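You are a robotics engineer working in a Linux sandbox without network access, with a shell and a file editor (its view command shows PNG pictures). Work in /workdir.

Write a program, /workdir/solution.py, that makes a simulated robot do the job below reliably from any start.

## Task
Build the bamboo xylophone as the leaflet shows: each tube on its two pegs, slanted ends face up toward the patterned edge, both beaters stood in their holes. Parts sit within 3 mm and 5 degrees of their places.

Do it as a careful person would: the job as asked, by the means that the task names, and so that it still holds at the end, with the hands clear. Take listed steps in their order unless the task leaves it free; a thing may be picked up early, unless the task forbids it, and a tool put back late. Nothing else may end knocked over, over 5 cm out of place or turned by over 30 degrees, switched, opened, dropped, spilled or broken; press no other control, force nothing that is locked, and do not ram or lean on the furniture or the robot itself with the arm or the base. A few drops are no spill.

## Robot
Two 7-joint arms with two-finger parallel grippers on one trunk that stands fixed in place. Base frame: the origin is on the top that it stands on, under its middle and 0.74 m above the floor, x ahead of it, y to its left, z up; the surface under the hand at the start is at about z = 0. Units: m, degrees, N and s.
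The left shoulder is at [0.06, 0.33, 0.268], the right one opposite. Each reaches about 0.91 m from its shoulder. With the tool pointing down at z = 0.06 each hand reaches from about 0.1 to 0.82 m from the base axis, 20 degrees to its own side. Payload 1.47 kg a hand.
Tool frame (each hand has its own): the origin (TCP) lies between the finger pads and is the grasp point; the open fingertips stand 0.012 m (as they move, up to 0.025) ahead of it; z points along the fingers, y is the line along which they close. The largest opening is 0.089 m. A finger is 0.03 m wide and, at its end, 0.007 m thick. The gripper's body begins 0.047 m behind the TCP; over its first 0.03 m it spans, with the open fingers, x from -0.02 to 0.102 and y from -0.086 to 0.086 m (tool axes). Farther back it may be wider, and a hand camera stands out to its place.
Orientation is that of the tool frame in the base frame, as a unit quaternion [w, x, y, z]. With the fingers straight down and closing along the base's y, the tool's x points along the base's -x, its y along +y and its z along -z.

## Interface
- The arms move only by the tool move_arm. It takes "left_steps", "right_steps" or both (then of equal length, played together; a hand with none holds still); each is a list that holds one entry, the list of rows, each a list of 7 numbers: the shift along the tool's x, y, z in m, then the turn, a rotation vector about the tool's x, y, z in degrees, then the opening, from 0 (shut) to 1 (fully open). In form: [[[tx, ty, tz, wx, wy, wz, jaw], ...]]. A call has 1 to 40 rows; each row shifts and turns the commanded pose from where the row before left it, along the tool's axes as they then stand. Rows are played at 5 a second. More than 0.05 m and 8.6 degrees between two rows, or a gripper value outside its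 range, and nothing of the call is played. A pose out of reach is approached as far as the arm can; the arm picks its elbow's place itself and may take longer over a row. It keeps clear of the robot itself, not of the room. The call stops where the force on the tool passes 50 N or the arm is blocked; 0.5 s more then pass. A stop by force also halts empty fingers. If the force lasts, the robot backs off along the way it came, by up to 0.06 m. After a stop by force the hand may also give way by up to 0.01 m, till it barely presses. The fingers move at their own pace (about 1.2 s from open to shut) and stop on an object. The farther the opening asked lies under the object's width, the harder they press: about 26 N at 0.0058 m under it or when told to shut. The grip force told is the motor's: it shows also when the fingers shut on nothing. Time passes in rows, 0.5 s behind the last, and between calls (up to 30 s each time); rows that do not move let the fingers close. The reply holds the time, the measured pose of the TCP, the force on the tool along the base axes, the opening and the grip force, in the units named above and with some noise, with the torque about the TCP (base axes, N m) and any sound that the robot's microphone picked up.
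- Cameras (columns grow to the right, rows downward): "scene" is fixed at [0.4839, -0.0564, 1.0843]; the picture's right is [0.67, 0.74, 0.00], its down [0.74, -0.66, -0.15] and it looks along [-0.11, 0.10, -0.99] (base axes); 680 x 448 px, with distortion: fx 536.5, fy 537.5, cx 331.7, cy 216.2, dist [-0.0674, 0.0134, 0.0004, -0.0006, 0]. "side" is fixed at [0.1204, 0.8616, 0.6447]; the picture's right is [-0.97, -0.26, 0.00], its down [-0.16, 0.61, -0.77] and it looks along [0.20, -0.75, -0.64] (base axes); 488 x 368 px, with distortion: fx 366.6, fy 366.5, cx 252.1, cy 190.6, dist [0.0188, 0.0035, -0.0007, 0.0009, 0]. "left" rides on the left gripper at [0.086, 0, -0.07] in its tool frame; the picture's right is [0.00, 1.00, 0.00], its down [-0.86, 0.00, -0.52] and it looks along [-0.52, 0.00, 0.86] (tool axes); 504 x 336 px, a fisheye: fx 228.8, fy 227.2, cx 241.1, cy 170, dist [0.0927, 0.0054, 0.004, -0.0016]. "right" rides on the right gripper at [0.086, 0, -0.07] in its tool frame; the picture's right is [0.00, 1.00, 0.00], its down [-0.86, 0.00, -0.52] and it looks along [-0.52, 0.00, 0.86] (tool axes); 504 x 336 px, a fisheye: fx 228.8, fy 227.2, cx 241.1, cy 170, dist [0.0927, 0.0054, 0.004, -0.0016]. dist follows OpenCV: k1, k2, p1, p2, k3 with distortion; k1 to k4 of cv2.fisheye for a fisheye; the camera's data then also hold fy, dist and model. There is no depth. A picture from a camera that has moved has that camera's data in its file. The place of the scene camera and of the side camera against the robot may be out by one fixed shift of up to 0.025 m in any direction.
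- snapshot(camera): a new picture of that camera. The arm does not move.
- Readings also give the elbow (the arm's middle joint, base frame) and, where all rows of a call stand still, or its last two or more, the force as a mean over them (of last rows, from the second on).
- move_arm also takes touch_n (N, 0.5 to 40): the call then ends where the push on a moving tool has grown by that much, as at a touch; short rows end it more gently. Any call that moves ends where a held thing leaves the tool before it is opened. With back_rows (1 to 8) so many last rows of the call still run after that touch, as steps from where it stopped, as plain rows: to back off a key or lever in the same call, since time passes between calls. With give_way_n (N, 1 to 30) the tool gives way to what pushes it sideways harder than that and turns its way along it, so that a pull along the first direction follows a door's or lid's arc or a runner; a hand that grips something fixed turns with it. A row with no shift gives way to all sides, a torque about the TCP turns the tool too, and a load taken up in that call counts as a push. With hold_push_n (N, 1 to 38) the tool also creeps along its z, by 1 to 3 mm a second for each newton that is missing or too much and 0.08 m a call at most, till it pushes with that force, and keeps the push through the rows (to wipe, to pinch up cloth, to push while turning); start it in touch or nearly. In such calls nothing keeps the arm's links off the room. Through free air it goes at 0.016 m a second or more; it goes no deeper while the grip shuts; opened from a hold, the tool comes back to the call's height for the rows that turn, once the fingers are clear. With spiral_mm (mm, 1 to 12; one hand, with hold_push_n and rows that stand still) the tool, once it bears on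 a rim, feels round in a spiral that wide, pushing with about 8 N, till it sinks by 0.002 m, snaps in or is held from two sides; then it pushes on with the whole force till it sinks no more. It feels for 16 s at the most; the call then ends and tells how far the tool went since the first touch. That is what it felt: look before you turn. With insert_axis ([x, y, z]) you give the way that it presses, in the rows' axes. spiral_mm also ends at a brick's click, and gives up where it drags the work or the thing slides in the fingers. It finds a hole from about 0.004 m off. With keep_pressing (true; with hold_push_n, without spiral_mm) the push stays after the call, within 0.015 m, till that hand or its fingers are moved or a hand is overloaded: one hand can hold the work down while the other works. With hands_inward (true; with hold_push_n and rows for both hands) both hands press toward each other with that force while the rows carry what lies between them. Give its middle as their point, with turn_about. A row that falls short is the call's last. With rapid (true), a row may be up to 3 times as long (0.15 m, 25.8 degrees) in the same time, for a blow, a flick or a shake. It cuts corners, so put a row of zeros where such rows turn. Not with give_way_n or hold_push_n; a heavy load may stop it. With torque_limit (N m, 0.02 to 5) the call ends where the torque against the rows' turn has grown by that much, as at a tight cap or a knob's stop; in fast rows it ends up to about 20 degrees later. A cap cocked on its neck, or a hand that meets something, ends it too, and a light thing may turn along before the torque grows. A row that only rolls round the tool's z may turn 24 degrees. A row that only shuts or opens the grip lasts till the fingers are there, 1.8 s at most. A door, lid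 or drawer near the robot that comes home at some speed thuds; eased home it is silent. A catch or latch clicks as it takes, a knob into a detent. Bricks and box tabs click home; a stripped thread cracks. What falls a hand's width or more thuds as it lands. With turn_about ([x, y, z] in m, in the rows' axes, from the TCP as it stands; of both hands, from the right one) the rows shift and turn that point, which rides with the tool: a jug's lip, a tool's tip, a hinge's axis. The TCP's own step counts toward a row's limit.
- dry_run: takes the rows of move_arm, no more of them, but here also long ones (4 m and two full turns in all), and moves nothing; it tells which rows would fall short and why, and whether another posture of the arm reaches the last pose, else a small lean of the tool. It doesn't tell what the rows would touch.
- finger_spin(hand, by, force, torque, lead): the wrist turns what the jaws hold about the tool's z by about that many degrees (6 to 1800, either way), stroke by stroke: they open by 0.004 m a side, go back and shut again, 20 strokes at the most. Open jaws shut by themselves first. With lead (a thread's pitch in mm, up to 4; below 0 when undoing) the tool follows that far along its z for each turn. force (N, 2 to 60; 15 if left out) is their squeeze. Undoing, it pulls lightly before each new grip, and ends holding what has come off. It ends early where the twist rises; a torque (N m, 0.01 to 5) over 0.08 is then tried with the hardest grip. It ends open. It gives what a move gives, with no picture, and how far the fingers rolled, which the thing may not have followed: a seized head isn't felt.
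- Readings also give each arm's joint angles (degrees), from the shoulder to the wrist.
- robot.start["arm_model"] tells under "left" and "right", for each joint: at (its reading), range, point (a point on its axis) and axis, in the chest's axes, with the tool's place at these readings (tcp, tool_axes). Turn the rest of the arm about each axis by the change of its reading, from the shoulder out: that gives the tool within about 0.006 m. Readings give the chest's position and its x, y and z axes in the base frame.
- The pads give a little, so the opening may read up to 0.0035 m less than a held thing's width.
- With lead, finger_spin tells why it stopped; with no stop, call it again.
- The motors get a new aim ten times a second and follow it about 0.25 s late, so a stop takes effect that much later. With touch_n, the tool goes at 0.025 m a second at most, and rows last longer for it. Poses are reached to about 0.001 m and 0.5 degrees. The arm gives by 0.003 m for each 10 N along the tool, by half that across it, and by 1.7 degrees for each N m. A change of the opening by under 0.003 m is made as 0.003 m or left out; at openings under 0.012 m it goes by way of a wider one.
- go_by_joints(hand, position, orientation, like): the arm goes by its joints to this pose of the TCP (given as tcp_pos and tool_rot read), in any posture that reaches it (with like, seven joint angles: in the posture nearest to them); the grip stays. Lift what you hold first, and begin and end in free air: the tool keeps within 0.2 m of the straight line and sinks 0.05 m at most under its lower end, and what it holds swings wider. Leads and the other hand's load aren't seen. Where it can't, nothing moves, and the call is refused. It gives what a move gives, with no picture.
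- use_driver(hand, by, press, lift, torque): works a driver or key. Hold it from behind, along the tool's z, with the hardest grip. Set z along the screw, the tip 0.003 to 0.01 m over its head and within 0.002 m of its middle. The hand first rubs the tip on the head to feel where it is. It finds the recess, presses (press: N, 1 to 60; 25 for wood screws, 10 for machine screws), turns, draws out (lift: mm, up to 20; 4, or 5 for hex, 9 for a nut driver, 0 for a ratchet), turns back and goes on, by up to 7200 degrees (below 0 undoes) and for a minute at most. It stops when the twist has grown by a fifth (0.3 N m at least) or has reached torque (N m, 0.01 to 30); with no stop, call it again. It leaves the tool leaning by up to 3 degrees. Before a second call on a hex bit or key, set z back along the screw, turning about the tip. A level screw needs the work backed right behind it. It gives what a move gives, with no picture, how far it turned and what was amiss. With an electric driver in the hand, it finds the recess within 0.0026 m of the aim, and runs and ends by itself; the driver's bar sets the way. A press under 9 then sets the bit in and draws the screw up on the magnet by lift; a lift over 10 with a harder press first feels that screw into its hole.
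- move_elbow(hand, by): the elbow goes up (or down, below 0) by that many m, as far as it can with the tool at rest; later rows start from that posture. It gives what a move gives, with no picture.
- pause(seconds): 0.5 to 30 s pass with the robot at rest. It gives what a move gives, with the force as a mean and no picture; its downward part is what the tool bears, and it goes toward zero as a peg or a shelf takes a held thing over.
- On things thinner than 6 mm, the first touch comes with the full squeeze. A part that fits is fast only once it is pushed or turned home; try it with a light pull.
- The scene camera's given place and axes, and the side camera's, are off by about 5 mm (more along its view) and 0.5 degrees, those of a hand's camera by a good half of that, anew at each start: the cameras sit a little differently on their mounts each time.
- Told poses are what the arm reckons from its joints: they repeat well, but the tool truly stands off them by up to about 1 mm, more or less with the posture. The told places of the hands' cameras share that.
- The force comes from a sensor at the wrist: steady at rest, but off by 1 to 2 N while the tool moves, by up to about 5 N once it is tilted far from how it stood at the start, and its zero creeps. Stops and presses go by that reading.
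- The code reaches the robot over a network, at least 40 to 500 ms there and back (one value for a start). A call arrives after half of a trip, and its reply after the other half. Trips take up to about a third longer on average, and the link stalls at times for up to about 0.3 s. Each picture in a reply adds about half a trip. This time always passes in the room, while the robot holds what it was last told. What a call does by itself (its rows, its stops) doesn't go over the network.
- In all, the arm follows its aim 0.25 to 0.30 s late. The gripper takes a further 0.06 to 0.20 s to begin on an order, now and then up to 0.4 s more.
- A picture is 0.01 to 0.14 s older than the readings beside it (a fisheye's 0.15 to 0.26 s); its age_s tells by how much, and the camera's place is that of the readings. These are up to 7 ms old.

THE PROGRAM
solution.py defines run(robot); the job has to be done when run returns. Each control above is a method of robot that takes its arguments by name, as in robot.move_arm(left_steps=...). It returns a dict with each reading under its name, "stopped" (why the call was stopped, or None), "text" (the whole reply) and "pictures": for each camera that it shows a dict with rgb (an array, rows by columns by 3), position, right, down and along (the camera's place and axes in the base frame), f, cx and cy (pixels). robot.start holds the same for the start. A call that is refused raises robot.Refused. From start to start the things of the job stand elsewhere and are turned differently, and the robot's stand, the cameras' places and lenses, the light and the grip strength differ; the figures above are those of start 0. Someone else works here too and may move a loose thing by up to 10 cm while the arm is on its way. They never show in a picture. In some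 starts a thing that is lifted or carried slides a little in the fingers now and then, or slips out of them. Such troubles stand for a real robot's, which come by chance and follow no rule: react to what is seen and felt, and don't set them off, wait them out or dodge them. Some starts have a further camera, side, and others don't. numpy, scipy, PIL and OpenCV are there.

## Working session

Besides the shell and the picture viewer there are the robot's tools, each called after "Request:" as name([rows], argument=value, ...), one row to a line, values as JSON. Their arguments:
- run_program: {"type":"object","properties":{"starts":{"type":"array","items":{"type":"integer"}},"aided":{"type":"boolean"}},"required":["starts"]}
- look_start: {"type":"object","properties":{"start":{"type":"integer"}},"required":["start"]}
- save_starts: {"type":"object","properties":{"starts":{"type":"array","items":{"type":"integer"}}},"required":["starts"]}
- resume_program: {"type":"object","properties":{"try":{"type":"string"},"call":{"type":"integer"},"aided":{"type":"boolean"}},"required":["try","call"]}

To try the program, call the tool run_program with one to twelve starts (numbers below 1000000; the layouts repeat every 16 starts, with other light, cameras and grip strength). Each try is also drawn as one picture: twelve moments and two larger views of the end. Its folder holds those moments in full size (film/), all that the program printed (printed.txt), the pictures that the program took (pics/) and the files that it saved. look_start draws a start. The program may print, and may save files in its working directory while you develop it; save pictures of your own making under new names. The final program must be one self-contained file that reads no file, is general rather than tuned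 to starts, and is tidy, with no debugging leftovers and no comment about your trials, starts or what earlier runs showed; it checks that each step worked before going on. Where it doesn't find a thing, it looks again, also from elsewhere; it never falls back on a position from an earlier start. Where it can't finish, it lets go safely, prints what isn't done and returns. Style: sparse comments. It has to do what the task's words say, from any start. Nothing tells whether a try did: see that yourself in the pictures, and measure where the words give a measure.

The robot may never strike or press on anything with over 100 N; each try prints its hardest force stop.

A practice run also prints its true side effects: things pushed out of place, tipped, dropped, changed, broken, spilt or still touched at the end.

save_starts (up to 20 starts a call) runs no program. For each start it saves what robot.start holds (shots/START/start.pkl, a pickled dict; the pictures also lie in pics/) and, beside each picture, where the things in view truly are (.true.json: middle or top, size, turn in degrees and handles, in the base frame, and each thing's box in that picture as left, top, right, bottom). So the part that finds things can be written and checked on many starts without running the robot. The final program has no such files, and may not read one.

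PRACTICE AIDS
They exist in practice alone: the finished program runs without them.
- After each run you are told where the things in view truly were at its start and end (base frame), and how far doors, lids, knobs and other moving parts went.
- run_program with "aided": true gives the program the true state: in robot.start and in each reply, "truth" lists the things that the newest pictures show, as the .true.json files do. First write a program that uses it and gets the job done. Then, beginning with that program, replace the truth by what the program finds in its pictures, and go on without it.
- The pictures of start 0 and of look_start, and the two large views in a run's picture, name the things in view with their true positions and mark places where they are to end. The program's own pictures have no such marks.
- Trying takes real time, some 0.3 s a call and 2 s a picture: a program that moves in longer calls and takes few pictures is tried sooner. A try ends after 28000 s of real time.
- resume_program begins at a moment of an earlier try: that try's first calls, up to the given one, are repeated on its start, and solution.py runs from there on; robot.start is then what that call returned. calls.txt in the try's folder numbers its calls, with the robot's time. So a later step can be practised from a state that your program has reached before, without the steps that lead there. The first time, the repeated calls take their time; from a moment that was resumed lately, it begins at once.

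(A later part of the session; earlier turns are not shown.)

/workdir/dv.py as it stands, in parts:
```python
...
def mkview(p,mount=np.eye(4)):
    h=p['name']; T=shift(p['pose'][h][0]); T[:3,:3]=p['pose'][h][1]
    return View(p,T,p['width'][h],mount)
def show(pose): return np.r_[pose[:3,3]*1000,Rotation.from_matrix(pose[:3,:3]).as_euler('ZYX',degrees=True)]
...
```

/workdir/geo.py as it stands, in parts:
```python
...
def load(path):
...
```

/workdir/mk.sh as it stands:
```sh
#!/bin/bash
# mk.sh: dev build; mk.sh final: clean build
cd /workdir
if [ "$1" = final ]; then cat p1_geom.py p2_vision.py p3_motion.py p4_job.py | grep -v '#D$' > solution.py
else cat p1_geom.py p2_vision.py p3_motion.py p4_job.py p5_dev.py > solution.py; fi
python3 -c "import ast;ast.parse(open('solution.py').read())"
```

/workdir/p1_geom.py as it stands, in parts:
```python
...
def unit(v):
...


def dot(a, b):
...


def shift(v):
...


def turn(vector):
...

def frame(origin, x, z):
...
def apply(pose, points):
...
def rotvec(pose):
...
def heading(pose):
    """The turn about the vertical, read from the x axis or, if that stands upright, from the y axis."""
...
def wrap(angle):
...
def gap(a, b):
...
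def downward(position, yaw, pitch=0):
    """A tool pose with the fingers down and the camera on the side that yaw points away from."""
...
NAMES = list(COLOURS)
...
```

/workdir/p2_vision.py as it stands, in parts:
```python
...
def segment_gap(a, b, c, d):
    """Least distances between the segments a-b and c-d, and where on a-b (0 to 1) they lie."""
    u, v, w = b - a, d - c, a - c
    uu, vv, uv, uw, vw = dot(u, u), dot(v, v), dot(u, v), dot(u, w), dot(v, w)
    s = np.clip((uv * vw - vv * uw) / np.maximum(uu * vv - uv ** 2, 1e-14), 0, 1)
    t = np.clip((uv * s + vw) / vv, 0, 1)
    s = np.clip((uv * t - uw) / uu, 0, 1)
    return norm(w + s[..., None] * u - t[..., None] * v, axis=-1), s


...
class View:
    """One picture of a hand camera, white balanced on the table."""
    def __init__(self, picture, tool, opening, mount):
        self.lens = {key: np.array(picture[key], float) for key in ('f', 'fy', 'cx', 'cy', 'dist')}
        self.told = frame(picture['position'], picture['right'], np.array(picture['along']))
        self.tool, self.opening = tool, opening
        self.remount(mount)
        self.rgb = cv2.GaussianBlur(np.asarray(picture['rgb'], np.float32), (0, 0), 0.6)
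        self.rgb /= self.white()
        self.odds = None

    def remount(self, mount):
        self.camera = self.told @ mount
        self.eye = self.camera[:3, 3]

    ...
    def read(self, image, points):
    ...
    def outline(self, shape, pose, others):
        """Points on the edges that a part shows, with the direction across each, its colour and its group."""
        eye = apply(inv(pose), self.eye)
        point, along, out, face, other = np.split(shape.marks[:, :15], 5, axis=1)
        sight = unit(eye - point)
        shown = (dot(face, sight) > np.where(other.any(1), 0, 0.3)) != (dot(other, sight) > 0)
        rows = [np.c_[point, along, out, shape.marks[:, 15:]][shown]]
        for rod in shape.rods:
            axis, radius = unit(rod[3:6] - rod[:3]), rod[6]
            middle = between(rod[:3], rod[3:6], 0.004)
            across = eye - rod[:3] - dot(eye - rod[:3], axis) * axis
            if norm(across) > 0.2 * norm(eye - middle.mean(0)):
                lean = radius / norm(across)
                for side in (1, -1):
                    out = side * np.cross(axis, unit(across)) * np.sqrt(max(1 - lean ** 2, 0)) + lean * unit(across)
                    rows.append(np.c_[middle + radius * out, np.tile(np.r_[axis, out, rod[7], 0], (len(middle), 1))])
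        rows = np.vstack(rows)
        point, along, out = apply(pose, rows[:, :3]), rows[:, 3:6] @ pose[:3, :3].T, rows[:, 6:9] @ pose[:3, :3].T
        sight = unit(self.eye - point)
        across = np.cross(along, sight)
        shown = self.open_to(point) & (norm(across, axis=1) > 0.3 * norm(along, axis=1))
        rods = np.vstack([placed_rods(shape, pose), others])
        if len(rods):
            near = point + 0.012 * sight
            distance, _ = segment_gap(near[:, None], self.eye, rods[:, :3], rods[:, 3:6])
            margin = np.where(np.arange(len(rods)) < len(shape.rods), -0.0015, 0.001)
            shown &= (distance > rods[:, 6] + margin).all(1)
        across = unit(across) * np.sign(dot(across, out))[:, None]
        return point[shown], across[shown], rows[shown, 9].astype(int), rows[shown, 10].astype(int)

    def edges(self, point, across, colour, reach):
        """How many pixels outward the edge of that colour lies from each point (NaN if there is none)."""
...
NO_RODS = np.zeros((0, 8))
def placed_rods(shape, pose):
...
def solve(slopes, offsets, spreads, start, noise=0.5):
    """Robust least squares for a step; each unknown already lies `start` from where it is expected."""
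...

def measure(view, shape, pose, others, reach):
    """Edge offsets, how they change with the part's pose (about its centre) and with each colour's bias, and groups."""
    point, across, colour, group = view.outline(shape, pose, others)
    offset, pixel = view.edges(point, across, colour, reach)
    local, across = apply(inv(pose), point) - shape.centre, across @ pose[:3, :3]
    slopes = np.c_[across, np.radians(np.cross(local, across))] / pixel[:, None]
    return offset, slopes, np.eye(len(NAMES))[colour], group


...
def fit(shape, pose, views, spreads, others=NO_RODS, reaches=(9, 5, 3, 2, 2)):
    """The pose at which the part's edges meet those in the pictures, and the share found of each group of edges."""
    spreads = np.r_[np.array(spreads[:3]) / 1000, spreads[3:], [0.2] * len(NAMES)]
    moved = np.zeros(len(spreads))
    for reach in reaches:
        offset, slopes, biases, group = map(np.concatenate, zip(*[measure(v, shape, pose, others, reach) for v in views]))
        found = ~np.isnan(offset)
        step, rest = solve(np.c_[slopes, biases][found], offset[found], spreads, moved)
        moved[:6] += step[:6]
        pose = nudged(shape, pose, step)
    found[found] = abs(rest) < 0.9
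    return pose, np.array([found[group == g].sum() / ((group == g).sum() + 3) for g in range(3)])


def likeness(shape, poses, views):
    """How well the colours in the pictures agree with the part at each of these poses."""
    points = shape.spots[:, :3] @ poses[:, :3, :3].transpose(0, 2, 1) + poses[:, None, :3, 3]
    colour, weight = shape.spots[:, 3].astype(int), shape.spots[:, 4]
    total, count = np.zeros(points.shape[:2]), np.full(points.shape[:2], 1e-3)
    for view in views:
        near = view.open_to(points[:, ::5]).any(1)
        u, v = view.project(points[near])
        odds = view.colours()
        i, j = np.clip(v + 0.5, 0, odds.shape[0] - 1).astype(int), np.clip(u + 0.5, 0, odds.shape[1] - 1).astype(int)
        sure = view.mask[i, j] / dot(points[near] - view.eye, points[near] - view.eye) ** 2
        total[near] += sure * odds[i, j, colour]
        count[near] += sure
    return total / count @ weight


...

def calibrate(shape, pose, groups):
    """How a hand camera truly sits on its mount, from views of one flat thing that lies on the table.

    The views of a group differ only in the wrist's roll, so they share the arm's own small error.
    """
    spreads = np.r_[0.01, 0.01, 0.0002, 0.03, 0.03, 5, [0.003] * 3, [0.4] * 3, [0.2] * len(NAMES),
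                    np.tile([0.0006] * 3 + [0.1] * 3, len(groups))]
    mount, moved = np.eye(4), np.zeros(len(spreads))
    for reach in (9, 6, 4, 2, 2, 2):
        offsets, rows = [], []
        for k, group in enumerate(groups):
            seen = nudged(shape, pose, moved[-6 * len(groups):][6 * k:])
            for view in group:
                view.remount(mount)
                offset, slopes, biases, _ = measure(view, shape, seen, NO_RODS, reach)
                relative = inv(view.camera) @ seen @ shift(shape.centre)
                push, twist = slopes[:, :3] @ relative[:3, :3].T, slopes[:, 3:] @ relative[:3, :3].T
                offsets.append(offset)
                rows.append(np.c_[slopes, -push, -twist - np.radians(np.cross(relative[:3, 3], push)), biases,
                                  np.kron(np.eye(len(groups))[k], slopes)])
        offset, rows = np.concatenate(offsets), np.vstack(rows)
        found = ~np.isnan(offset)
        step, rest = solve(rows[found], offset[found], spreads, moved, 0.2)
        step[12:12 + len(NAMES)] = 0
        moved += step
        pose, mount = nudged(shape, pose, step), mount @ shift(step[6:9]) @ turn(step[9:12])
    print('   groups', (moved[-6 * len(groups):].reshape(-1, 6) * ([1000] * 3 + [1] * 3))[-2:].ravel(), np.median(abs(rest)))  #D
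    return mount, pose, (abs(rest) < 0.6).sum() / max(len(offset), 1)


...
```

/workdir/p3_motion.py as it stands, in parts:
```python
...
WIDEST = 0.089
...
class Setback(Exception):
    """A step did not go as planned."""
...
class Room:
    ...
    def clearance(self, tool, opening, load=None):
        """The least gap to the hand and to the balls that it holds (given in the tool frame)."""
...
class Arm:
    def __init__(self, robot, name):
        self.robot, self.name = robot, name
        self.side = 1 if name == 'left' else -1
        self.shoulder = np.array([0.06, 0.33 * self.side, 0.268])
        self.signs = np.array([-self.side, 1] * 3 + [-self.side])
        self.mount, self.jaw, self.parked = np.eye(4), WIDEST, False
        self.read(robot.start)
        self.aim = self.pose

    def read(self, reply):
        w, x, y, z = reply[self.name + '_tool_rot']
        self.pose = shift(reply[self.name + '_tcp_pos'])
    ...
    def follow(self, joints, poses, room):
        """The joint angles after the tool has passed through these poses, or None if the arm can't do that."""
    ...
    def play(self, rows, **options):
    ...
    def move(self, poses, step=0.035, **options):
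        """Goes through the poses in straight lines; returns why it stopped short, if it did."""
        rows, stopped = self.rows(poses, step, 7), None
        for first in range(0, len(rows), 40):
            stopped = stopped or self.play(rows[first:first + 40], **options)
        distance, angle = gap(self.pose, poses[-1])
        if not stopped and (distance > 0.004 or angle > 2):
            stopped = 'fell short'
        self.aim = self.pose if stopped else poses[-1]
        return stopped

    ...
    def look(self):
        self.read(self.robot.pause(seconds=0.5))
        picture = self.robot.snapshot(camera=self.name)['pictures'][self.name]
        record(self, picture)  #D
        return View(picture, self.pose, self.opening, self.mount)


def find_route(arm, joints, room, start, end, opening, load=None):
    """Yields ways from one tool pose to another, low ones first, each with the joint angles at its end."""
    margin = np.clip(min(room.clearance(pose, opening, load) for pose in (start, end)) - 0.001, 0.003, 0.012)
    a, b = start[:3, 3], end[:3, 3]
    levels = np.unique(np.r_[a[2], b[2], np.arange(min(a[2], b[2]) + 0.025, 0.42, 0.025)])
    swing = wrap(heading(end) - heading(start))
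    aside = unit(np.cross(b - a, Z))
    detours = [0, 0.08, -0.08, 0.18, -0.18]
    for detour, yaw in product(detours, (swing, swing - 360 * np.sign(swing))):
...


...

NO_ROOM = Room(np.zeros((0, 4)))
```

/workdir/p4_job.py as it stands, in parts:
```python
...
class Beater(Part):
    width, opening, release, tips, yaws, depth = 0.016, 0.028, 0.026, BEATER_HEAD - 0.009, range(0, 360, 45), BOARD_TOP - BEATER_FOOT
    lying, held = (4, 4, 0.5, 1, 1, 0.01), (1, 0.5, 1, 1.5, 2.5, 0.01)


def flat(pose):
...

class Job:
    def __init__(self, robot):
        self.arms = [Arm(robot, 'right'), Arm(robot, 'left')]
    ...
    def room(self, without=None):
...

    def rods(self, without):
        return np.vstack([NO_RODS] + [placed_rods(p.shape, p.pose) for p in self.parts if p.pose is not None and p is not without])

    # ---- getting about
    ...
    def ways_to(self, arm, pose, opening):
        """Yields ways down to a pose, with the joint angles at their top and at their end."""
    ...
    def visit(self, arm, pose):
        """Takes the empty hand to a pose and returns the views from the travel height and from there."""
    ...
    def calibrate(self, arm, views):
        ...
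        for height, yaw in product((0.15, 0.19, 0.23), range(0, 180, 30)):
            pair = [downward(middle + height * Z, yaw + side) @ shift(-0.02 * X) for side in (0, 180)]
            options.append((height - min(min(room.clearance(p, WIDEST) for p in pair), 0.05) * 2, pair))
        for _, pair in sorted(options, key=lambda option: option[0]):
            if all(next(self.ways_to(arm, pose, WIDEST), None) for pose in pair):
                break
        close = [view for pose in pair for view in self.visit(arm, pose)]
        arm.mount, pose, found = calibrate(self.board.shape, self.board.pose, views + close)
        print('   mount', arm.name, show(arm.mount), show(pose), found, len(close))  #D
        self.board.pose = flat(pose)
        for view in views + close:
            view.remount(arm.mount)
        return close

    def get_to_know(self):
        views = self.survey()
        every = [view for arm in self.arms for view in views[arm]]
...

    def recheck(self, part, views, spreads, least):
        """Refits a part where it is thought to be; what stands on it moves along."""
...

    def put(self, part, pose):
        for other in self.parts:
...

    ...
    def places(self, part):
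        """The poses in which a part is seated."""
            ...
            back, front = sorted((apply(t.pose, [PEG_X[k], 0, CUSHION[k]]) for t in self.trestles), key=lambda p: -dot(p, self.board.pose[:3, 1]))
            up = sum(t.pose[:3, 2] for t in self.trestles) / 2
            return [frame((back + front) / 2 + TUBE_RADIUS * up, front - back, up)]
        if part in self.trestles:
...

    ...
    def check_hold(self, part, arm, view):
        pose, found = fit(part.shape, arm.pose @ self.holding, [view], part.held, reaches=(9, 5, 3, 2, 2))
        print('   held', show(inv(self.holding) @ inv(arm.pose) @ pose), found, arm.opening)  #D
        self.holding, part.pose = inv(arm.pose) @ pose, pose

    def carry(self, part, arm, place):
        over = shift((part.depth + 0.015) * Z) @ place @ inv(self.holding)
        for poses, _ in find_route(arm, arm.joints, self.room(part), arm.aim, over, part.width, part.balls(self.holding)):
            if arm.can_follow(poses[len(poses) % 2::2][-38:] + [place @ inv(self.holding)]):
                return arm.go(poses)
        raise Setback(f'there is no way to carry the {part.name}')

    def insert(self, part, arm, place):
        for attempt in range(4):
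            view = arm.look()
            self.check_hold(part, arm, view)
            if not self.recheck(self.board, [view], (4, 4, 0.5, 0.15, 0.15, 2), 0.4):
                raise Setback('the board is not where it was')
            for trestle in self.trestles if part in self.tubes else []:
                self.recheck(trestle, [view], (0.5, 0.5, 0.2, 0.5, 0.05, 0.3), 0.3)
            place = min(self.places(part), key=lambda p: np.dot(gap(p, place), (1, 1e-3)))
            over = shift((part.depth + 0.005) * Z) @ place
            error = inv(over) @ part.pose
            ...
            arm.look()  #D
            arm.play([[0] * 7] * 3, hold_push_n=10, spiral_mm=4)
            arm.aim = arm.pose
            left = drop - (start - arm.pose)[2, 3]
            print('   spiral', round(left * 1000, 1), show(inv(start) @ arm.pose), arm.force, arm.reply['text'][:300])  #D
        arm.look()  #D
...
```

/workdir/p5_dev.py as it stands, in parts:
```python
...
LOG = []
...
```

View /workdir/v/o.png

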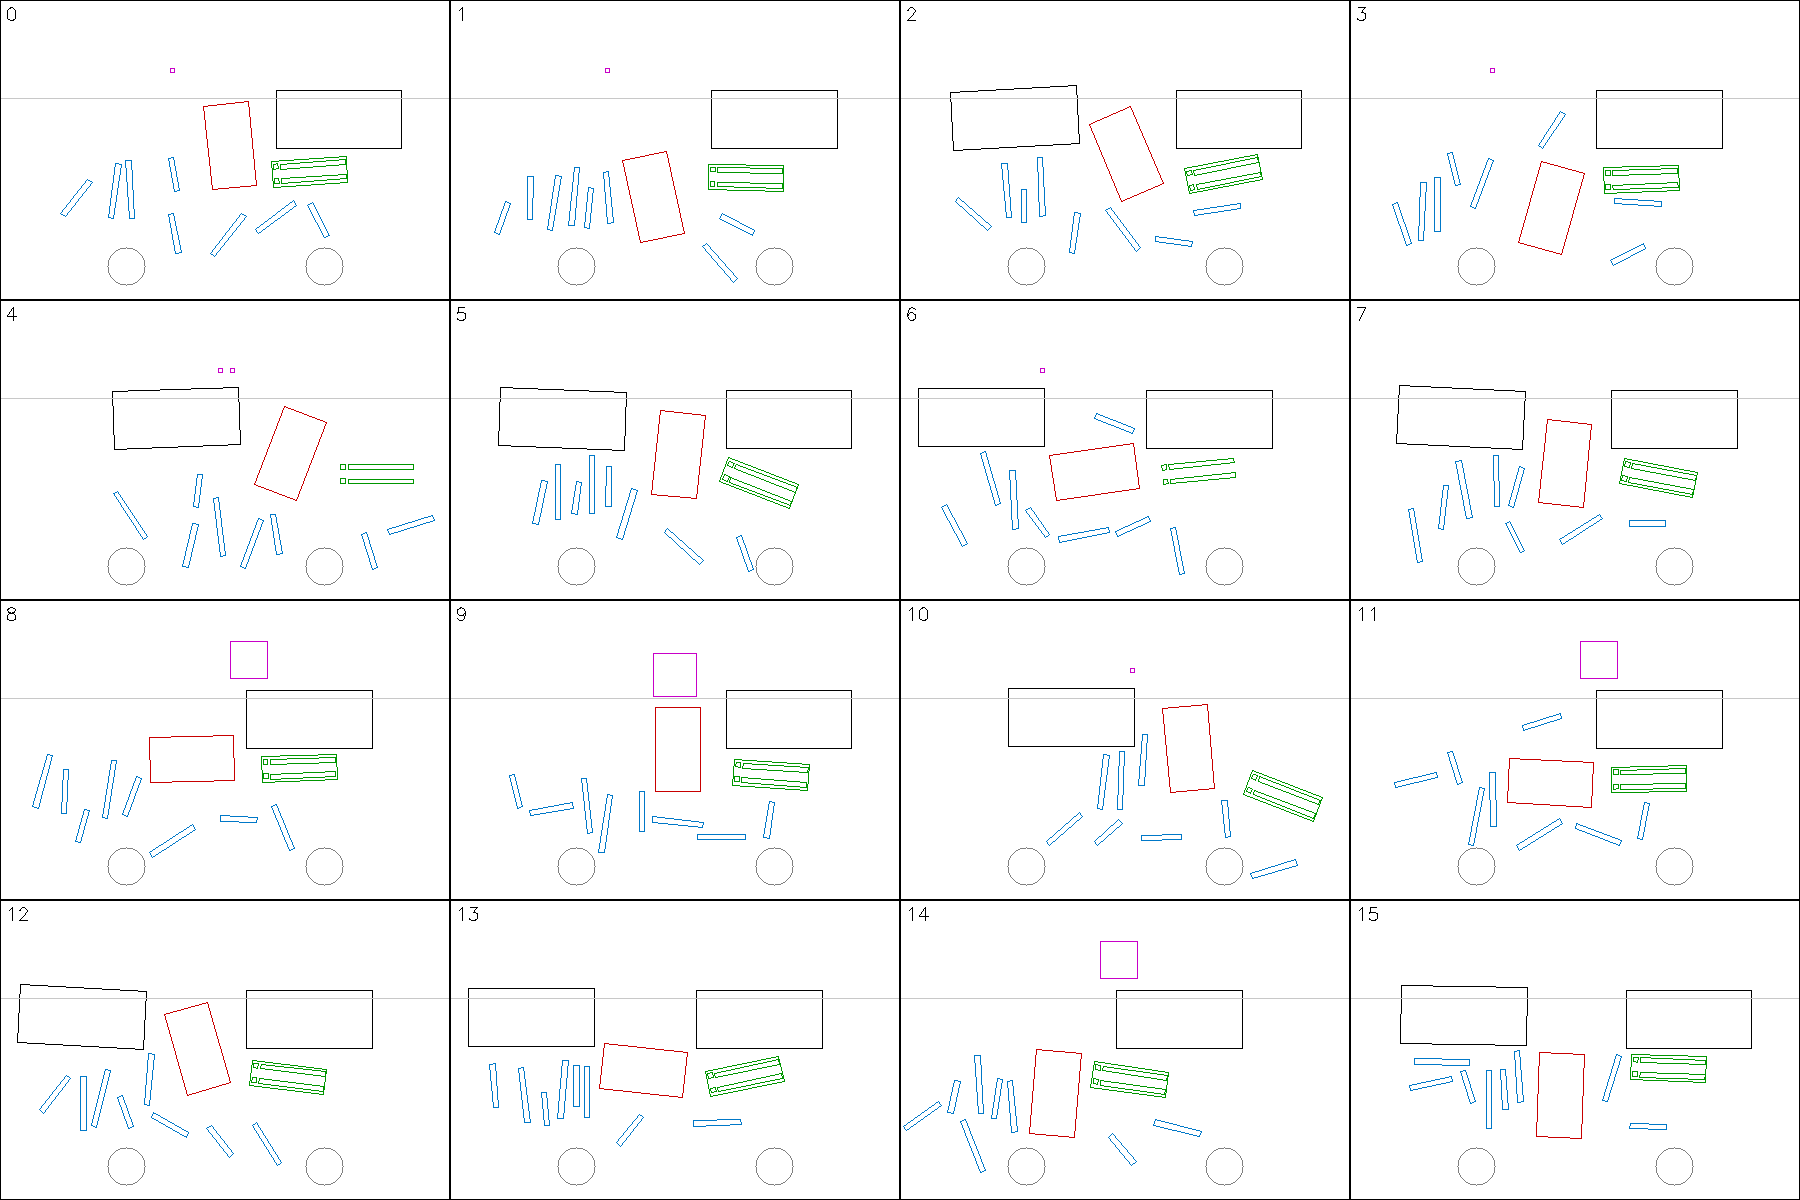

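```bash
cd /workdir && cp -r p1_geom.py p2_vision.py p3_motion.py p4_job.py /tmp/ && python3 - <<'E'
import pickle,numpy as np
exec(open('p1_geom.py').read())
np.set_printoptions(precision=2,suppress=True,linewidth=170)
for s in range(0,16,3):
    st=pickle.load(open(f'shots/{s}/start.pkl','rb'))
    for h in('left','right'):
        p=st['pictures'][h]; w,x,y,z=st[h+'_tool_rot']; T=shift(st[h+'_tcp_pos']); T[:3,:3]=Rotation.from_quat([x,y,z,w]).as_matrix()
        c=inv(T)@frame(p['position'],p['right'],np.array(p['along']))
        print(s,h,c[:3,3]*1000,c[:3,2],p['f'],p['cx'],p['cy'],p['rgb'].shape,[float(v) for v in p['along']])
E
```

```text
0 left [ 86.4  -0.3 -70. ] [-0.52 -0.    0.86] 228.8 241.1 170.0 (336, 504, 3) [0.5175, -0.0005, -0.8557]
0 right [ 85.7   0.5 -69.2] [-0.52  0.    0.86] 228.8 241.1 170.0 (336, 504, 3) [0.517, -0.0, -0.856]
3 left [ 86.3   0.1 -70.2] [-0.52 -0.    0.86] 228.8 241.1 170.0 (336, 504, 3) [0.517, -0.0017, -0.856]
3 right [ 86.6   -0.47 -69.6 ] [-0.52 -0.    0.86] 228.8 241.1 170.0 (336, 504, 3) [0.5165, -0.003, -0.8564]
6 left [ 86.4  -0.1 -70.3] [-0.52  0.    0.86] 228.8 241.1 170.0 (336, 504, 3) [0.5173, 0.0007, -0.8558]
6 right [ 86.8    0.29 -69.5 ] [-0.52  0.    0.86] 228.8 241.1 170.0 (336, 504, 3) [0.5177, -0.0006, -0.8556]
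9 left [ 86.5   0.  -70.5] [-0.52 -0.    0.86] 228.8 241.1 170.0 (336, 504, 3) [0.518, -0.0001, -0.8554]
9 right [ 85.3    0.23 -69.6 ] [-0.52  0.    0.86] 228.8 241.1 170.0 (336, 504, 3) [0.5181, -0.0006, -0.8553]
12 left [ 86.36   0.1  -69.97] [-0.52 -0.    0.86] 228.8 241.1 170.0 (336, 504, 3) [0.5179, -0.0005, -0.8554]
12 right [ 85.7   0.4 -69.4] [-0.52 -0.    0.86] 228.8 241.1 170.0 (336, 504, 3) [0.5171, -0.0002, -0.856]
15 left [ 86.5   0.  -70. ] [-0.52  0.    0.86] 228.8 241.1 170.0 (336, 504, 3) [0.5166, 0.0001, -0.8562]
15 right [ 87.17   0.35 -68.37] [-0.52  0.    0.86] 228.8 241.1 170.0 (336, 504, 3) [0.5181, -0.0001, -0.8553]
```

```bash
cd /workdir && python3 - <<'E'
import re
def sub(f,a,b,n=1):
    s=open(f).read(); assert s.count(a)>=1,(f,a); open(f,'w').write(s.replace(a,b) if n==0 else s.replace(a,b,n))
f='p2_vision.py'
sub(f,"""        self.told = frame(picture['position'], picture['right'], np.array(picture['along']))
""","")
sub(f,"self.camera = self.told @ mount","self.camera = self.tool @ mount")
sub(f,"""        rods = np.vstack([placed_rods(shape, pose), others])
        if len(rods):
            near = point + 0.012 * sight
            distance, _ = segment_gap(near[:, None], self.eye, rods[:, :3], rods[:, 3:6])
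            margin = np.where(np.arange(len(rods)) < len(shape.rods), -0.0015, 0.001)
            shown &= (distance > rods[:, 6] + margin).all(1)
""","""        for rods, skip, margin in ((placed_rods(shape, pose), 0.012, -0.0015), (others, 0, 0.001)):
            near = (point + skip * sight)[shown, None]
            shown[shown] = (segment_gap(near, self.eye, rods[:, :3], rods[:, 3:6]) > rods[:, 6] + margin).all(1)
""")
sub(f,'''a-b and c-d, and where on a-b (0 to 1) they lie."""''','''a-b and c-d."""''')
sub(f,"axis=-1), s\n","axis=-1)\n")
s=open(f).read()
a=s.index("def measure("); b=s.index("def likeness(")
s=s[:a]+'''def measure(view, shape, pose, others, reach, pivot):
    """Edge offsets, how they change as the part moves about a pivot and with each colour's bias, and their groups."""
    point, across, colour, group = view.outline(shape, pose, others)
    offset, pixel = view.edges(point, across, colour, reach)
    local, across = apply(inv(pivot), point), across @ pivot[:3, :3]
    slopes = np.c_[across, np.radians(np.cross(local, across))] / pixel[:, None]
    return offset, slopes, np.eye(len(NAMES))[colour], group


def nudged(shape, pose, step):
    return pose @ shift(shape.centre + step[:3]) @ turn(step[3:6]) @ shift(-shape.centre)


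def fit(shape, pose, views, spreads, others=NO_RODS, reaches=(9, 5, 3, 2, 2), members=()):
    """The pose at which a part's edges meet those in the pictures, and the share found of each group of edges.

    The spreads (mm and degrees) say how far off the given pose may be. Members are shapes with their poses on the part.
    """
    spreads = np.r_[np.array(spreads[:3]) / 1000, spreads[3:], [0.2] * len(NAMES)]
    moved, pieces = np.zeros(len(spreads)), [(shape, np.eye(4)), *members]
    for reach in reaches:
        rods, pivot = [placed_rods(piece, pose @ place) for piece, place in pieces], pose @ shift(shape.centre)
        data = [measure(view, piece, pose @ place, np.vstack([others] + rods[:k] + rods[k + 1:]), reach, pivot)
                for view in views for k, (piece, place) in enumerate(pieces)]
        offset, slopes, biases, group = map(np.concatenate, zip(*data))
        found = ~np.isnan(offset)
        step, rest = solve(np.c_[slopes, biases][found], offset[found], spreads, moved)
        moved[:6] += step[:6]
        pose = nudged(shape, pose, step)
    found[found] = abs(rest) < 0.9
    return pose, np.array([found[group == g].sum() / ((group == g).sum() + 3) for g in range(3)])


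'''+s[b:]
open(f,'w').write(s)
sub(f,"def calibrate(shape, pose, groups):","def calibrate(shape, pose, mount, groups):")
sub(f,"    mount, moved = np.eye(4), np.zeros(len(spreads))\n","    moved = np.zeros(len(spreads))\n")
sub(f,"""                offset, slopes, biases, _ = measure(view, shape, seen, NO_RODS, reach)
                relative = inv(view.camera) @ seen @ shift(shape.centre)
""","""                offset, slopes, biases, _ = measure(view, shape, seen, NO_RODS, reach, seen @ shift(shape.centre))
                relative = inv(view.camera) @ seen @ shift(shape.centre)
""")
f='p3_motion.py'
sub(f,"""        self.mount, self.jaw, self.parked = np.eye(4), WIDEST, False
        self.read(robot.start)
        self.aim = self.pose
""","""        self.read(robot.start)
        self.aim, self.jaw, self.parked = self.pose, WIDEST, False
        picture = robot.start['pictures'][name]
        self.mount = inv(self.pose) @ frame(picture['position'], picture['right'], np.array(picture['along']))
""")
sub(f,"""        if not stopped and (distance > 0.004 or angle > 2):
            stopped = 'fell short'
        self.aim = self.pose if stopped else poses[-1]
""","""        if distance > 0.0015 or angle > 1: print('   off', show(inv(poses[-1]) @ self.pose), stopped)  #D
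        if not stopped and (distance > 0.012 or angle > 5):
            stopped = 'it fell short'
        self.aim = self.pose if stopped or distance > 0.002 or angle > 1.2 else poses[-1]
""")
f='dv.py'
sub(f,"""    return View(p,T,p['width'][h],mount)""","""    if norm(mount[:3,3])<0.05: mount=inv(T)@frame(p['position'],p['right'],np.array(p['along']))@mount
    return View(p,T,p['width'][h],mount)""")

f='p4_job.py'
s=open(f).read()
a=s.index("        for _, pair in sorted(options, key=lambda option: option[0]):"); b=s.index("    def get_to_know")
s=s[:a]+'''        for _, pair in sorted(options, key=lambda option: option[0]):
            if all(next(self.ways_to(arm, pose, WIDEST), None) for pose in pair):
                break
        visits = [self.visit(arm, pose) for pose in pair]
        before = arm.mount  #D
        arm.mount, pose, found = calibrate(self.board.shape, self.board.pose, arm.mount, [[v] for v in views] + list(zip(*visits)))
        print('   mount', arm.name, show(inv(before) @ arm.mount), show(pose), found)  #D
        self.board.pose = flat(pose)
        for view in sum(visits, views):
            view.remount(arm.mount)
        return sum(visits, [])

'''+s[b:]
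s=s.replace("pair = [downward(middle + height * Z, yaw + side) @ shift(-0.02 * X) for side in (0, 180)]","pair = [downward(middle + height * Z, yaw + side) for side in (0, 180)]")
a=s.index("    def recheck("); b=s.index("    def put(")
s=s[:a]+'''    def members(self, base):
        return [(p.shape, inv(base.pose) @ p.pose) for p in self.parts if p.base is base]

    def recheck(self, part, views, spreads, least, start=None, whole=False):
        """Refits a part where it is thought to be; what stands on it moves along."""
        start = part.pose if start is None else start
        members = self.members(part) if whole else []
        pose, found = fit(part.shape, start, views, spreads, self.rods(part, whole), (6, 4, 2, 2), members)
        print('   recheck', part.name, show(inv(start @ shift(part.shape.centre)) @ pose @ shift(part.shape.centre)), found)  #D
        if found[0] < least:
            return False
        self.put(part, pose)
        return True

    def check_board(self, view):
        if not self.recheck(self.board, [view], (4, 4, 0.7, 0.15, 0.15, 2), 0.4, flat(self.board.pose), whole=True):
            raise Setback('the board is not where it was')
        self.recheck(self.board, [view], (0.7, 0.7, 0.3, 0.1, 0.1, 0.3), 0.4)
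        for trestle in self.trestles:
            if trestle.base is self.board:
                self.recheck(trestle, [view], (0.6, 0.8, 0.3, 1, 0.1, 0.4), 0.3, nearest(self.places(trestle), trestle.pose))

'''+s[b:]
s=s.replace('''    def rods(self, without):
        return np.vstack([NO_RODS] + [placed_rods(p.shape, p.pose) for p in self.parts if p.pose is not None and p is not without])
''','''    def rods(self, without, whole=False):
        others = [p for p in self.parts if p.pose is not None and p is not without and not (whole and p.base is without)]
        return np.vstack([NO_RODS] + [placed_rods(p.shape, p.pose) for p in others])
''')
s=s.replace('''class Job:
''','''def nearest(poses, pose):
    return min(poses, key=lambda other: np.dot(gap(other, pose), (1, 1e-3)))


class Job:
''')
s=s.replace("            up = sum(t.pose[:3, 2] for t in self.trestles) / 2\n","            up = self.board.pose[:3, 2]\n")
s=s.replace("lying, held = (4, 4, 0.5, 1, 1, 0.01), (1, 0.5, 1, 1.5, 2.5, 0.01)","lying, held = (4, 4, 0.5, 0.3, 0.3, 0.01), (1, 0.5, 1, 2.5, 2.5, 0.01)")
s=s.replace("""            if not self.recheck(self.board, [view], (4, 4, 0.5, 0.15, 0.15, 2), 0.4):
                raise Setback('the board is not where it was')
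            for trestle in self.trestles if part in self.tubes else []:
                self.recheck(trestle, [view], (0.5, 0.5, 0.2, 0.5, 0.05, 0.3), 0.3)
            place = min(self.places(part), key=lambda p: np.dot(gap(p, place), (1, 1e-3)))
""","""            self.check_board(view)
            place = nearest(self.places(part), place)
""")
s=s.replace("""        view = arm.look()
        self.recheck(self.board, [view], (4, 4, 0.5, 0.15, 0.15, 2), 0.4)
        self.recheck(part, [view], (1, 1, 1, 2, 1, 1), 0.3)
""","""        view = arm.look()
        self.check_board(view)
        self.recheck(part, [view], (1, 1, 1, 2, 1, 1), 0.3)
""")
s=s.replace("""            arm.play([[0] * 7] * 3, hold_push_n=10, spiral_mm=4)
""","""            stopped = arm.play([[0] * 7] * 3, hold_push_n=10, spiral_mm=3)
""").replace("arm.force, arm.reply['text'][:300])  #D","arm.force, stopped, arm.reply['text'][-500:])  #D")
s=s.replace("""        over = shift((part.depth + 0.015) * Z) @ place @ inv(self.holding)
        for poses""","""        over = shift((part.depth + 0.015) * Z) @ place @ inv(self.holding)
        if part in self.trestles:
            over = shift(0.015 * unit(self.board.pose[:3, 3] - place[:3, 3])) @ over
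        for poses""")
s=s.replace("print('   held', show(inv(self.holding) @ inv(arm.pose) @ pose), found, arm.opening)  #D","c = shift(part.shape.centre); print('   held', show(inv(self.holding @ c) @ inv(arm.pose) @ pose @ c), found, arm.opening)  #D")
open(f,'w').write(s)

f='p3_motion.py'
s=open(f).read()
a=s.index("def find_route("); b=s.index("NO_ROOM =")
s=s[:a]+'''def find_routes(arm, joints, room, start, end, opening, load=None):
    """Yields ways from one tool pose to another, low and short ones first, each with the joint angles at its end."""
    margin = np.clip(min(room.clearance(pose, opening, load) for pose in (start, end)) - 0.001, 0.003, 0.012)
    a, b = start[:3, 3], end[:3, 3]
    levels = np.unique(np.r_[a[2], b[2], np.arange(min(a[2], b[2]) + 0.025, 0.42, 0.025)])
    swing = wrap(heading(end) - heading(start))
    aside = unit(np.cross(b - a, Z))
    high_ways = []
    for detour, yaw in product((0, 0.07, -0.07, 0.15, -0.15), (swing, swing - 360 * np.sign(swing))):
        count = int(max((norm(b - a) + 2 * abs(detour)) / 0.025, abs(yaw) / 10)) + 1
        lean = rotvec(inv(turn(Z * yaw) @ start) @ end)
        track = [shift((a + t * (b - a) + np.sin(np.pi * t) * detour * aside) * (1, 1, 0)) @ turn(Z * yaw * t) @ shift(-a) @ start @ turn(t * lean)
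                 for t in np.linspace(0, 1, count + 1)]
        if arm.follow(joints, [shift((a[2] + k / count * (b - a)[2]) * Z) @ pose for k, pose in enumerate(track)], NO_ROOM) is None:
            continue
        free = np.array([[room.clearance(shift(z * Z) @ pose, opening, load) >= margin for z in levels] for pose in track])
        poses = [shift(levels[level] * Z) @ track[k] for k, level in lowest_way(free, levels, *np.searchsorted(levels, (a[2], b[2])))]
        last = arm.follow(joints, poses, room) if poses else None
        if last is not None:
            top = max(pose[2, 3] for pose in poses)
            if top < max(a[2], b[2]) + 0.09:
                yield poses, last
            else:
                high_ways.append((top, poses, last))
    for _, poses, last in sorted(high_ways, key=lambda way: way[0]):
        yield poses, last


def lowest_way(free, levels, first, last):
    """The lowest way through a table of free places (along the track by height), as pairs of indices."""
    ways = {first: (0, [])}
    for k, column in enumerate(free):
        runs = np.cumsum(~column)
        reached = {}
        for level in np.flatnonzero(column):
            options = [(cost + 3 * abs(levels[level] - levels[old]) + levels[level], way + [(k, old)] + [(k, level)] * int(old != level))
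                       for old, (cost, way) in ways.items() if column[old] and runs[old] == runs[level]]
            if options:
                reached[level] = min(options)
        ways = reached
    return ways[last][1] if last in ways else []


'''+s[b:]
open(f,'w').write(s)
sub('p4_job.py','find_route(','find_routes(',0)
sub('p3_motion.py',"""        picture = self.robot.snapshot(camera=self.name)['pictures'][self.name]
""","""        reply = self.robot.snapshot(camera=self.name)
        if len(LOG) == 0: print('   keys', list(reply))  #D
        picture = reply['pictures'][self.name]
""")
E
./mk.sh
```

```text
(no output)
```

Request:
run_program(starts=[5])

```text
start 5: the program ran to its end; ended at 318 s after 171 calls; force stops 0; side effects: none; picture: runs/007_start5/film.png
truly, at the start (base frame, m): xylophone board middle [0.434, -0.011, 0.009], turned 174.0 degrees; trestle middle [0.311, -0.285, 0.07], turned -111.0 degrees; beater middle [0.357, -0.17, 0.063], turned -111.0 degrees; trestle middle [0.356, -0.303, 0.07], turned -111.0 degrees; beater middle [0.402, -0.187, 0.063], turned -111.0 degrees; pink banded bamboo tube middle [0.29, 0.327, 0.009], turned -98.0 degrees; purple banded bamboo tube middle [0.105, -0.234, 0.009], turned -71.0 degrees; blue banded bamboo tube middle [0.328, 0.221, 0.009], turned -91.0 degrees; teal banded bamboo tube middle [0.274, 0.45, 0.009], turned -102.0 degrees; green banded bamboo tube middle [0.128, -0.029, 0.009], turned 138.0 degrees; yellow banded bamboo tube middle [0.237, 0.16, 0.009], turned -107.0 degrees; orange banded bamboo tube middle [0.311, 0.391, 0.009], turned -90.0 degrees; red banded bamboo tube middle [0.335, 0.277, 0.009], turned -90.0 degrees; trestle stand middle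 [0.339, -0.281, 0.009], turned -111.0 degrees; lantern leaflet middle [0.551, -0.38, 0.133], turned 90.0 degrees; xylophone leaflet middle [0.553, 0.374, 0.133], turned -92.0 degrees
truly, at the end (base frame, m): xylophone board middle [0.434, -0.011, 0.009], turned 174.0 degrees; trestle middle [0.437, 0.028, 0.07], turned 167.0 degrees; beater middle [0.357, -0.17, 0.063], turned -111.0 degrees; trestle middle [0.428, -0.05, 0.07], turned -180.0 degrees; beater middle [0.402, -0.187, 0.063], turned -111.0 degrees; pink banded bamboo tube middle [0.531, -0.023, 0.066], turned 174.0 degrees; purple banded bamboo tube middle [0.105, -0.234, 0.009], turned -71.0 degrees; blue banded bamboo tube middle [0.328, 0.221, 0.009], turned -91.0 degrees; teal banded bamboo tube middle [0.274, 0.45, 0.009], turned -102.0 degrees; green banded bamboo tube middle [0.128, -0.029, 0.009], turned 138.0 degrees; yellow banded bamboo tube middle [0.237, 0.16, 0.009], turned -107.0 degrees; orange banded bamboo tube middle [0.311, 0.391, 0.009], turned -90.0 degrees; red banded bamboo tube middle [0.335, 0.277, 0.009], turned -90.0 degrees; lantern base middle [0.7, 0.0, 0.011], turned 90.0 degrees; spindle middle [0.715, 0.135, 0.047], turned 90.0 degrees; grooved post middle [0.715, 0.175, 0.073], turned 90.0 degrees
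Traceback (most recent call last):
<run_path>.Setback: no plan
cpu 35 pics 41
```

```bash
cd /workdir && sed -n '/keys/p;/mount/p;/groups/p;/== trestle 1/,$p' runs/007_start5/dev.txt | cut -c1-200
```

```text
   keys ['stopped', 'text', 'taken', 'pictures']
   [pic 8 t=65]   [pic 9 t=70]   [pic 10 t=81]   [pic 11 t=85]   groups [-0.13  0.44 -0.15  0.03  0.04 -0.03 -0.23  0.17  0.39 -0.03  0.03 -0.03] 0.10430114865329784
   mount left [-1.46  0.86  1.45  0.05  0.44 -0.11] [433.49 -11.02  -0.04 173.46  -0.01  -0.01] 1.0
   [pic 12 t=99]   [pic 13 t=104]   [pic 14 t=114]   [pic 15 t=119]   groups [-0.27  0.28 -0.29  0.05  0.03 -0.03 -0.25 -0.15  0.21 -0.02  0.02 -0.04] 0.09191063795691357
   mount right [ 0.18  1.86  0.73  0.1  -0.01 -0.26] [433.54 -11.29   0.01 173.55   0.01   0.  ] 0.975095785440613
== trestle 1 119.4 93.4
   options 28
   plan right 0 0.51 [  6.31 -34.23  -0.47 124.32  -0.42  89.87 -63.  ] [ 13.56   7.94  23.94 127.61  -4.52  45.21  40.2 ] height 0.39327999999999996
   [pic 16 t=156]   recheck trestle 1 [-0.45  0.36  0.29 -0.17  0.09 -0.41] [0.84 0.63 0.  ]
   [pic 17 t=159]   recheck trestle 1 [-0.24 -0.24  0.35  0.14  0.02  0.14] [0.77 0.69 0.  ]
   at pick [ 0.23  0.07 -0.08  0.24 -0.31  0.19] [0.4 0.2 0.5]
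   gripped 0.0111 [ 0.4 -0.2  0.8] [ 0.26  0.16 -0.28 -0.17 -0.22  0.13]
   [pic 18 t=169]   held [ 0.04 -0.23 -0.25 -0.3  -0.29  0.39] [0.8  0.55 0.  ] 0.0111
   [pic 19 t=180]   held [-0.1  -0.13  0.34 -0.27 -0.02 -0.41] [0.68 0.66 0.  ] 0.0111
   recheck board [-0.45 -0.11  0.15 -0.09  0.02  0.06] [0.95 0.94 0.  ]
   recheck board [ 0.   -0.01  0.02 -0.    0.    0.02] [0.95 0.94 0.  ]
   align [ -0.97 -15.29  10.12  -0.06  -0.01  -0.37]
   [pic 20 t=184]   held [-0.19  0.06  0.15  0.05  0.35  0.07] [0.69 0.61 0.  ] 0.0111
   recheck board [-0.06 -0.49 -0.07  0.01  0.01  0.04] [0.95 0.91 0.  ]
   recheck board [ 0.01 -0.01 -0.   -0.    0.    0.02] [0.95 0.91 0.  ]
   align [-0.35 -0.98  0.21 -0.02  0.34 -0.27]
   [pic 21 t=187]   held [ 0.05  0.06 -0.03  0.05 -0.03  0.19] [0.72 0.61 0.  ] 0.0111
   recheck board [ 0.07 -0.08  0.16 -0.04 -0.05  0.04] [0.93 0.91 0.  ]
   recheck board [-0.   -0.    0.01  0.   -0.01  0.02] [0.93 0.91 0.  ]
   align [-0.44  1.14 -0.26  0.07 -0.2   0.39]
   [pic 22 t=191]   held [ 0.14 -0.04 -0.14 -0.06 -0.04 -0.17] [0.69 0.63 0.  ] 0.0111
   recheck board [-0.1   0.29  0.08  0.03 -0.01  0.04] [0.93 0.91 0.  ]
   recheck board [-0.   -0.01  0.01  0.   -0.    0.02] [0.93 0.91 0.  ]
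   align [ 0.12  0.12  0.48 -0.03  0.3  -0.25]
   off [-0.08 -0.35 -3.61 -0.1   0.04  0.13] stopped in row 13 (right hand): the force on the tool changed by as much as was asked; the commanded pose now lies on the row's line, as far along as the t
   down 1.3 [ 0.2  -0.47 16.2   0.   -0.11  0.  ] [0.4 0.1 1.2] stopped in row 13 (right hand): the force on the tool changed by as much as was asked; the commanded pose now lies on the row's line, as
   [pic 23 t=196]   [pic 24 t=202]   recheck board [ 0.3  -0.08  0.32 -0.01  0.05  0.16] [0.81 0.8  0.  ]
   recheck board [-0.15 -0.02 -0.13 -0.05 -0.02 -0.  ] [0.95 0.91 0.  ]
   recheck trestle 1 [ 0.36  0.14  0.41  0.37 -0.04  0.83] [0.82 0.72 0.  ]
   recheck trestle 1 [-0.1   0.01  0.31  0.02 -0.38  0.05] [0.84 0.72 0.  ]
== trestle 2 202.1 93.4
   options 14
   plan right 0 1.31 [  9.59 -42.24   0.48 129.02   0.27  93.23 -59.  ] [ 26.04  18.03  18.69 113.95  -7.68  49.27  62.23] height 0.39336293741209627
   [pic 25 t=217]   recheck trestle 2 [-0.2   0.19  0.29 -0.14 -0.12 -0.4 ] [0.83 0.72 0.  ]
   [pic 26 t=220]   recheck trestle 2 [-0.25 -0.03  0.08  0.08 -0.03  0.34] [0.77 0.73 0.  ]
   at pick [-0.13  0.39  0.59 -0.16  0.1   0.03] [0.3 0.3 0.2]
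   gripped 0.0111 [0.4 0.5 0.3] [-0.16  0.3   0.59 -0.16  0.1   0.03]
   [pic 27 t=230]   held [ 0.06 -0.19 -0.04  0.19  0.05  0.29] [0.73 0.56 0.  ] 0.0111
   [pic 28 t=244]   held [-0.15 -0.06  0.34 -0.13  0.18 -0.28] [0.7  0.51 0.  ] 0.0111
   recheck board [-0.19  0.01  0.02 -0.06 -0.08  0.07] [0.8  0.67 0.  ]
   recheck board [0.13 0.2  0.05 0.15 0.01 0.  ] [0.91 0.63 0.  ]
   recheck trestle 1 [ 0.26 -0.09  0.41  0.07  0.01 -0.01] [0.82 0.59 0.  ]
   align [-2.75 14.58 10.09 -0.19  0.38 -0.3 ]
   [pic 29 t=248]   held [-0.15  0.05  0.15  0.07  0.08  0.07] [0.7  0.54 0.  ] 0.0111
   recheck board [-0.06 -0.24  0.43  0.07 -0.04  0.1 ] [0.81 0.68 0.  ]
   recheck board [-0.1   0.04 -0.08 -0.01  0.02 -0.01] [0.93 0.   0.  ]
   recheck trestle 1 [ 0.32 -0.15  0.47  0.08 -0.04 -0.05] [0.77 0.68 0.  ]
   align [-0.41  1.35 -0.21 -0.18  0.14  0.37]
   off [ 0.46  1.42  0.56 -0.12  0.05 -0.04] None
   [pic 30 t=251]   held [ 0.12 -0.05 -0.05 -0.06  0.   -0.04] [0.69 0.54 0.  ] 0.0111
   recheck board [ 0.38 -0.08  0.41  0.12 -0.14  0.02] [0.8 0.7 0. ]
   recheck board [-0.08 -0.03 -0.08 -0.06 -0.01 -0.01] [0.93 0.   0.  ]
   recheck trestle 1 [ 0.39 -0.11  0.47  0.14 -0.05 -0.04] [0.76 0.7  0.  ]
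   align [ 0.42 -0.95  0.19  0.28 -0.02 -0.15]
   [pic 31 t=255]   held [-0.17  0.02  0.12  0.01  0.15  0.  ] [0.69 0.54 0.  ] 0.0111
   recheck board [-0.2   0.21  0.55 -0.09 -0.16  0.03] [0.79 0.68 0.  ]
   recheck board [-0.01  0.03 -0.1   0.01 -0.02 -0.01] [0.88 0.   0.  ]
   recheck trestle 1 [ 0.44 -0.12  0.45  0.11 -0.04 -0.04] [0.75 0.68 0.  ]
   align [-0.22  0.07  0.1  -0.21  0.17 -0.17]
   off [ 0.07 -0.11 -3.02  0.06  0.14  0.12] stopped in row 13 (right hand): the force on the tool changed by as much as was asked; the commanded pose now lies on the row's line, as far along as the t
   down 1.1 [-0.03 -0.94 16.   -0.    0.11  0.01] [0.4 0.3 0.7] stopped in row 13 (right hand): the force on the tool changed by as much as was asked; the commanded pose now lies on the row's line, as
   [pic 32 t=260]   off [ 0.51  1.31 -1.01 -0.    0.   -0.  ] None
   [pic 33 t=266]   recheck board [ 0.16 -0.08  0.37 -0.06 -0.14 -0.17] [0.81 0.71 0.  ]
   recheck board [-0.18  0.03 -0.04  0.03  0.    0.  ] [0.93 0.   0.  ]
   recheck trestle 1 [ 0.35 -0.31  0.41  0.1  -0.06  0.16] [0.81 0.68 0.  ]
   recheck trestle 2 [ 0.41  0.05  0.41 -0.15 -0.03 -0.18] [0.77 0.69 0.  ]
   recheck trestle 2 [-0.12 -0.02  0.37 -0.03 -0.22 -0.12] [0.78 0.7  0.  ]
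== pink tube 266.1 93.4
   options 16
   plan right 0 0.26 [68.23 16.9   2.76 72.46 -0.16 89.03 79.  ] [ 51.78  25.51 -21.31 103.25  11.52  53.32 121.95] height 0.13904599437971352
   off [ 1.17  1.47  0.29 -0.    0.   -0.  ] None
   [pic 34 t=279]   recheck pink tube [ 0.59  0.72 -0.48 -0.36  0.11  1.93] [0.91 0.91 0.55]
   [pic 35 t=282]   recheck pink tube [-0.14 -0.17 -0.25  0.01  0.01 -0.09] [0.91 0.91 0.46]
   at pick [ 0.18 -0.28 -0.59  0.   -0.02  0.23] [ 0.2  0.3 -0.1]
   gripped 0.0181 [0.2 0.4 0.1] [ 0.1  -0.16 -0.59  0.   -0.02  0.23]
   [pic 36 t=292]   held [ 0.33 -0.21 -0.28 -0.04 -0.28 -0.65] [0.82 0.91 0.84] 0.0181
   [pic 37 t=301]   held [-0.02 -0.02 -0.02 -0.03  0.08  0.19] [0.85 0.91 0.84] 0.0181
   recheck board [ 0.06  0.45  0.33  0.21 -0.04 -0.08] [0.84 0.74 0.  ]
   recheck board [-0.08 -0.32  0.24 -0.11 -0.06 -0.01] [0.91 0.91 0.  ]
   recheck trestle 1 [ 0.5  -0.04  0.29  0.17 -0.01  0.05] [0.79 0.64 0.  ]
   recheck trestle 2 [ 0.34  0.38  0.26 -0.   -0.05 -0.04] [0.84 0.71 0.  ]
   align [-0.05 -0.4  10.08 -0.19  0.04  0.08]
   [pic 38 t=304]   held [ 0.05 -0.01 -0.03 -0.01 -0.1  -0.1 ] [0.88 0.91 0.84] 0.0181
   recheck board [-0.16 -0.07  0.56 -0.03 -0.12 -0.07] [0.82 0.76 0.  ]
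   recheck board [-0.03 -0.1   0.02 -0.03 -0.02 -0.  ] [0.93 0.91 0.  ]
   recheck trestle 1 [ 0.52  0.04  0.23  0.16 -0.01  0.04] [0.78 0.61 0.  ]
   recheck trestle 2 [ 0.33  0.53  0.21  0.04 -0.03 -0.09] [0.81 0.69 0.  ]
   align [ 0.23  0.11  0.15  0.37 -0.08 -0.06]
   off [-0.04 -0.67 -2.05 -0.12  0.07  0.22] None
   down -0.3 [ 0.01 -0.46 26.1   0.   -0.01  0.16] [1.1 0.  3.2] None
   [pic 39 t=311]   off [-0.63  0.86  2.7   0.   -0.09  0.08] None
   [pic 40 t=317]   recheck board [ 0.02  0.31  0.23  0.06 -0.12  0.03] [0.84 0.74 0.73]
   recheck board [ 0.02  0.02 -0.02  0.02  0.01 -0.  ] [0.93 0.91 0.  ]
   recheck trestle 1 [ 0.54 -0.03  0.17 -0.04 -0.01  0.04] [0.77 0.58 0.  ]
   recheck trestle 2 [ 0.44  0.46  0.17  0.03 -0.02  0.01] [0.84 0.71 0.  ]
   recheck pink tube [ 0.17 -0.11 -0.19  0.51 -0.3   0.46] [0.93 0.25 0.73]
== purple tube 317.0 93.4
   options 2
Traceback (most recent call last):
  File "solution.py", line 1252, in run
    _run(robot)
    ~~~~^^^^^^^
  File "solution.py", line 1227, in run
    job.install(part)
    ~~~~~~~~~~~^^^^^^
  File "solution.py", line 1212, in install
    raise Setback('no plan')
<run_path>.Setback: no plan
```

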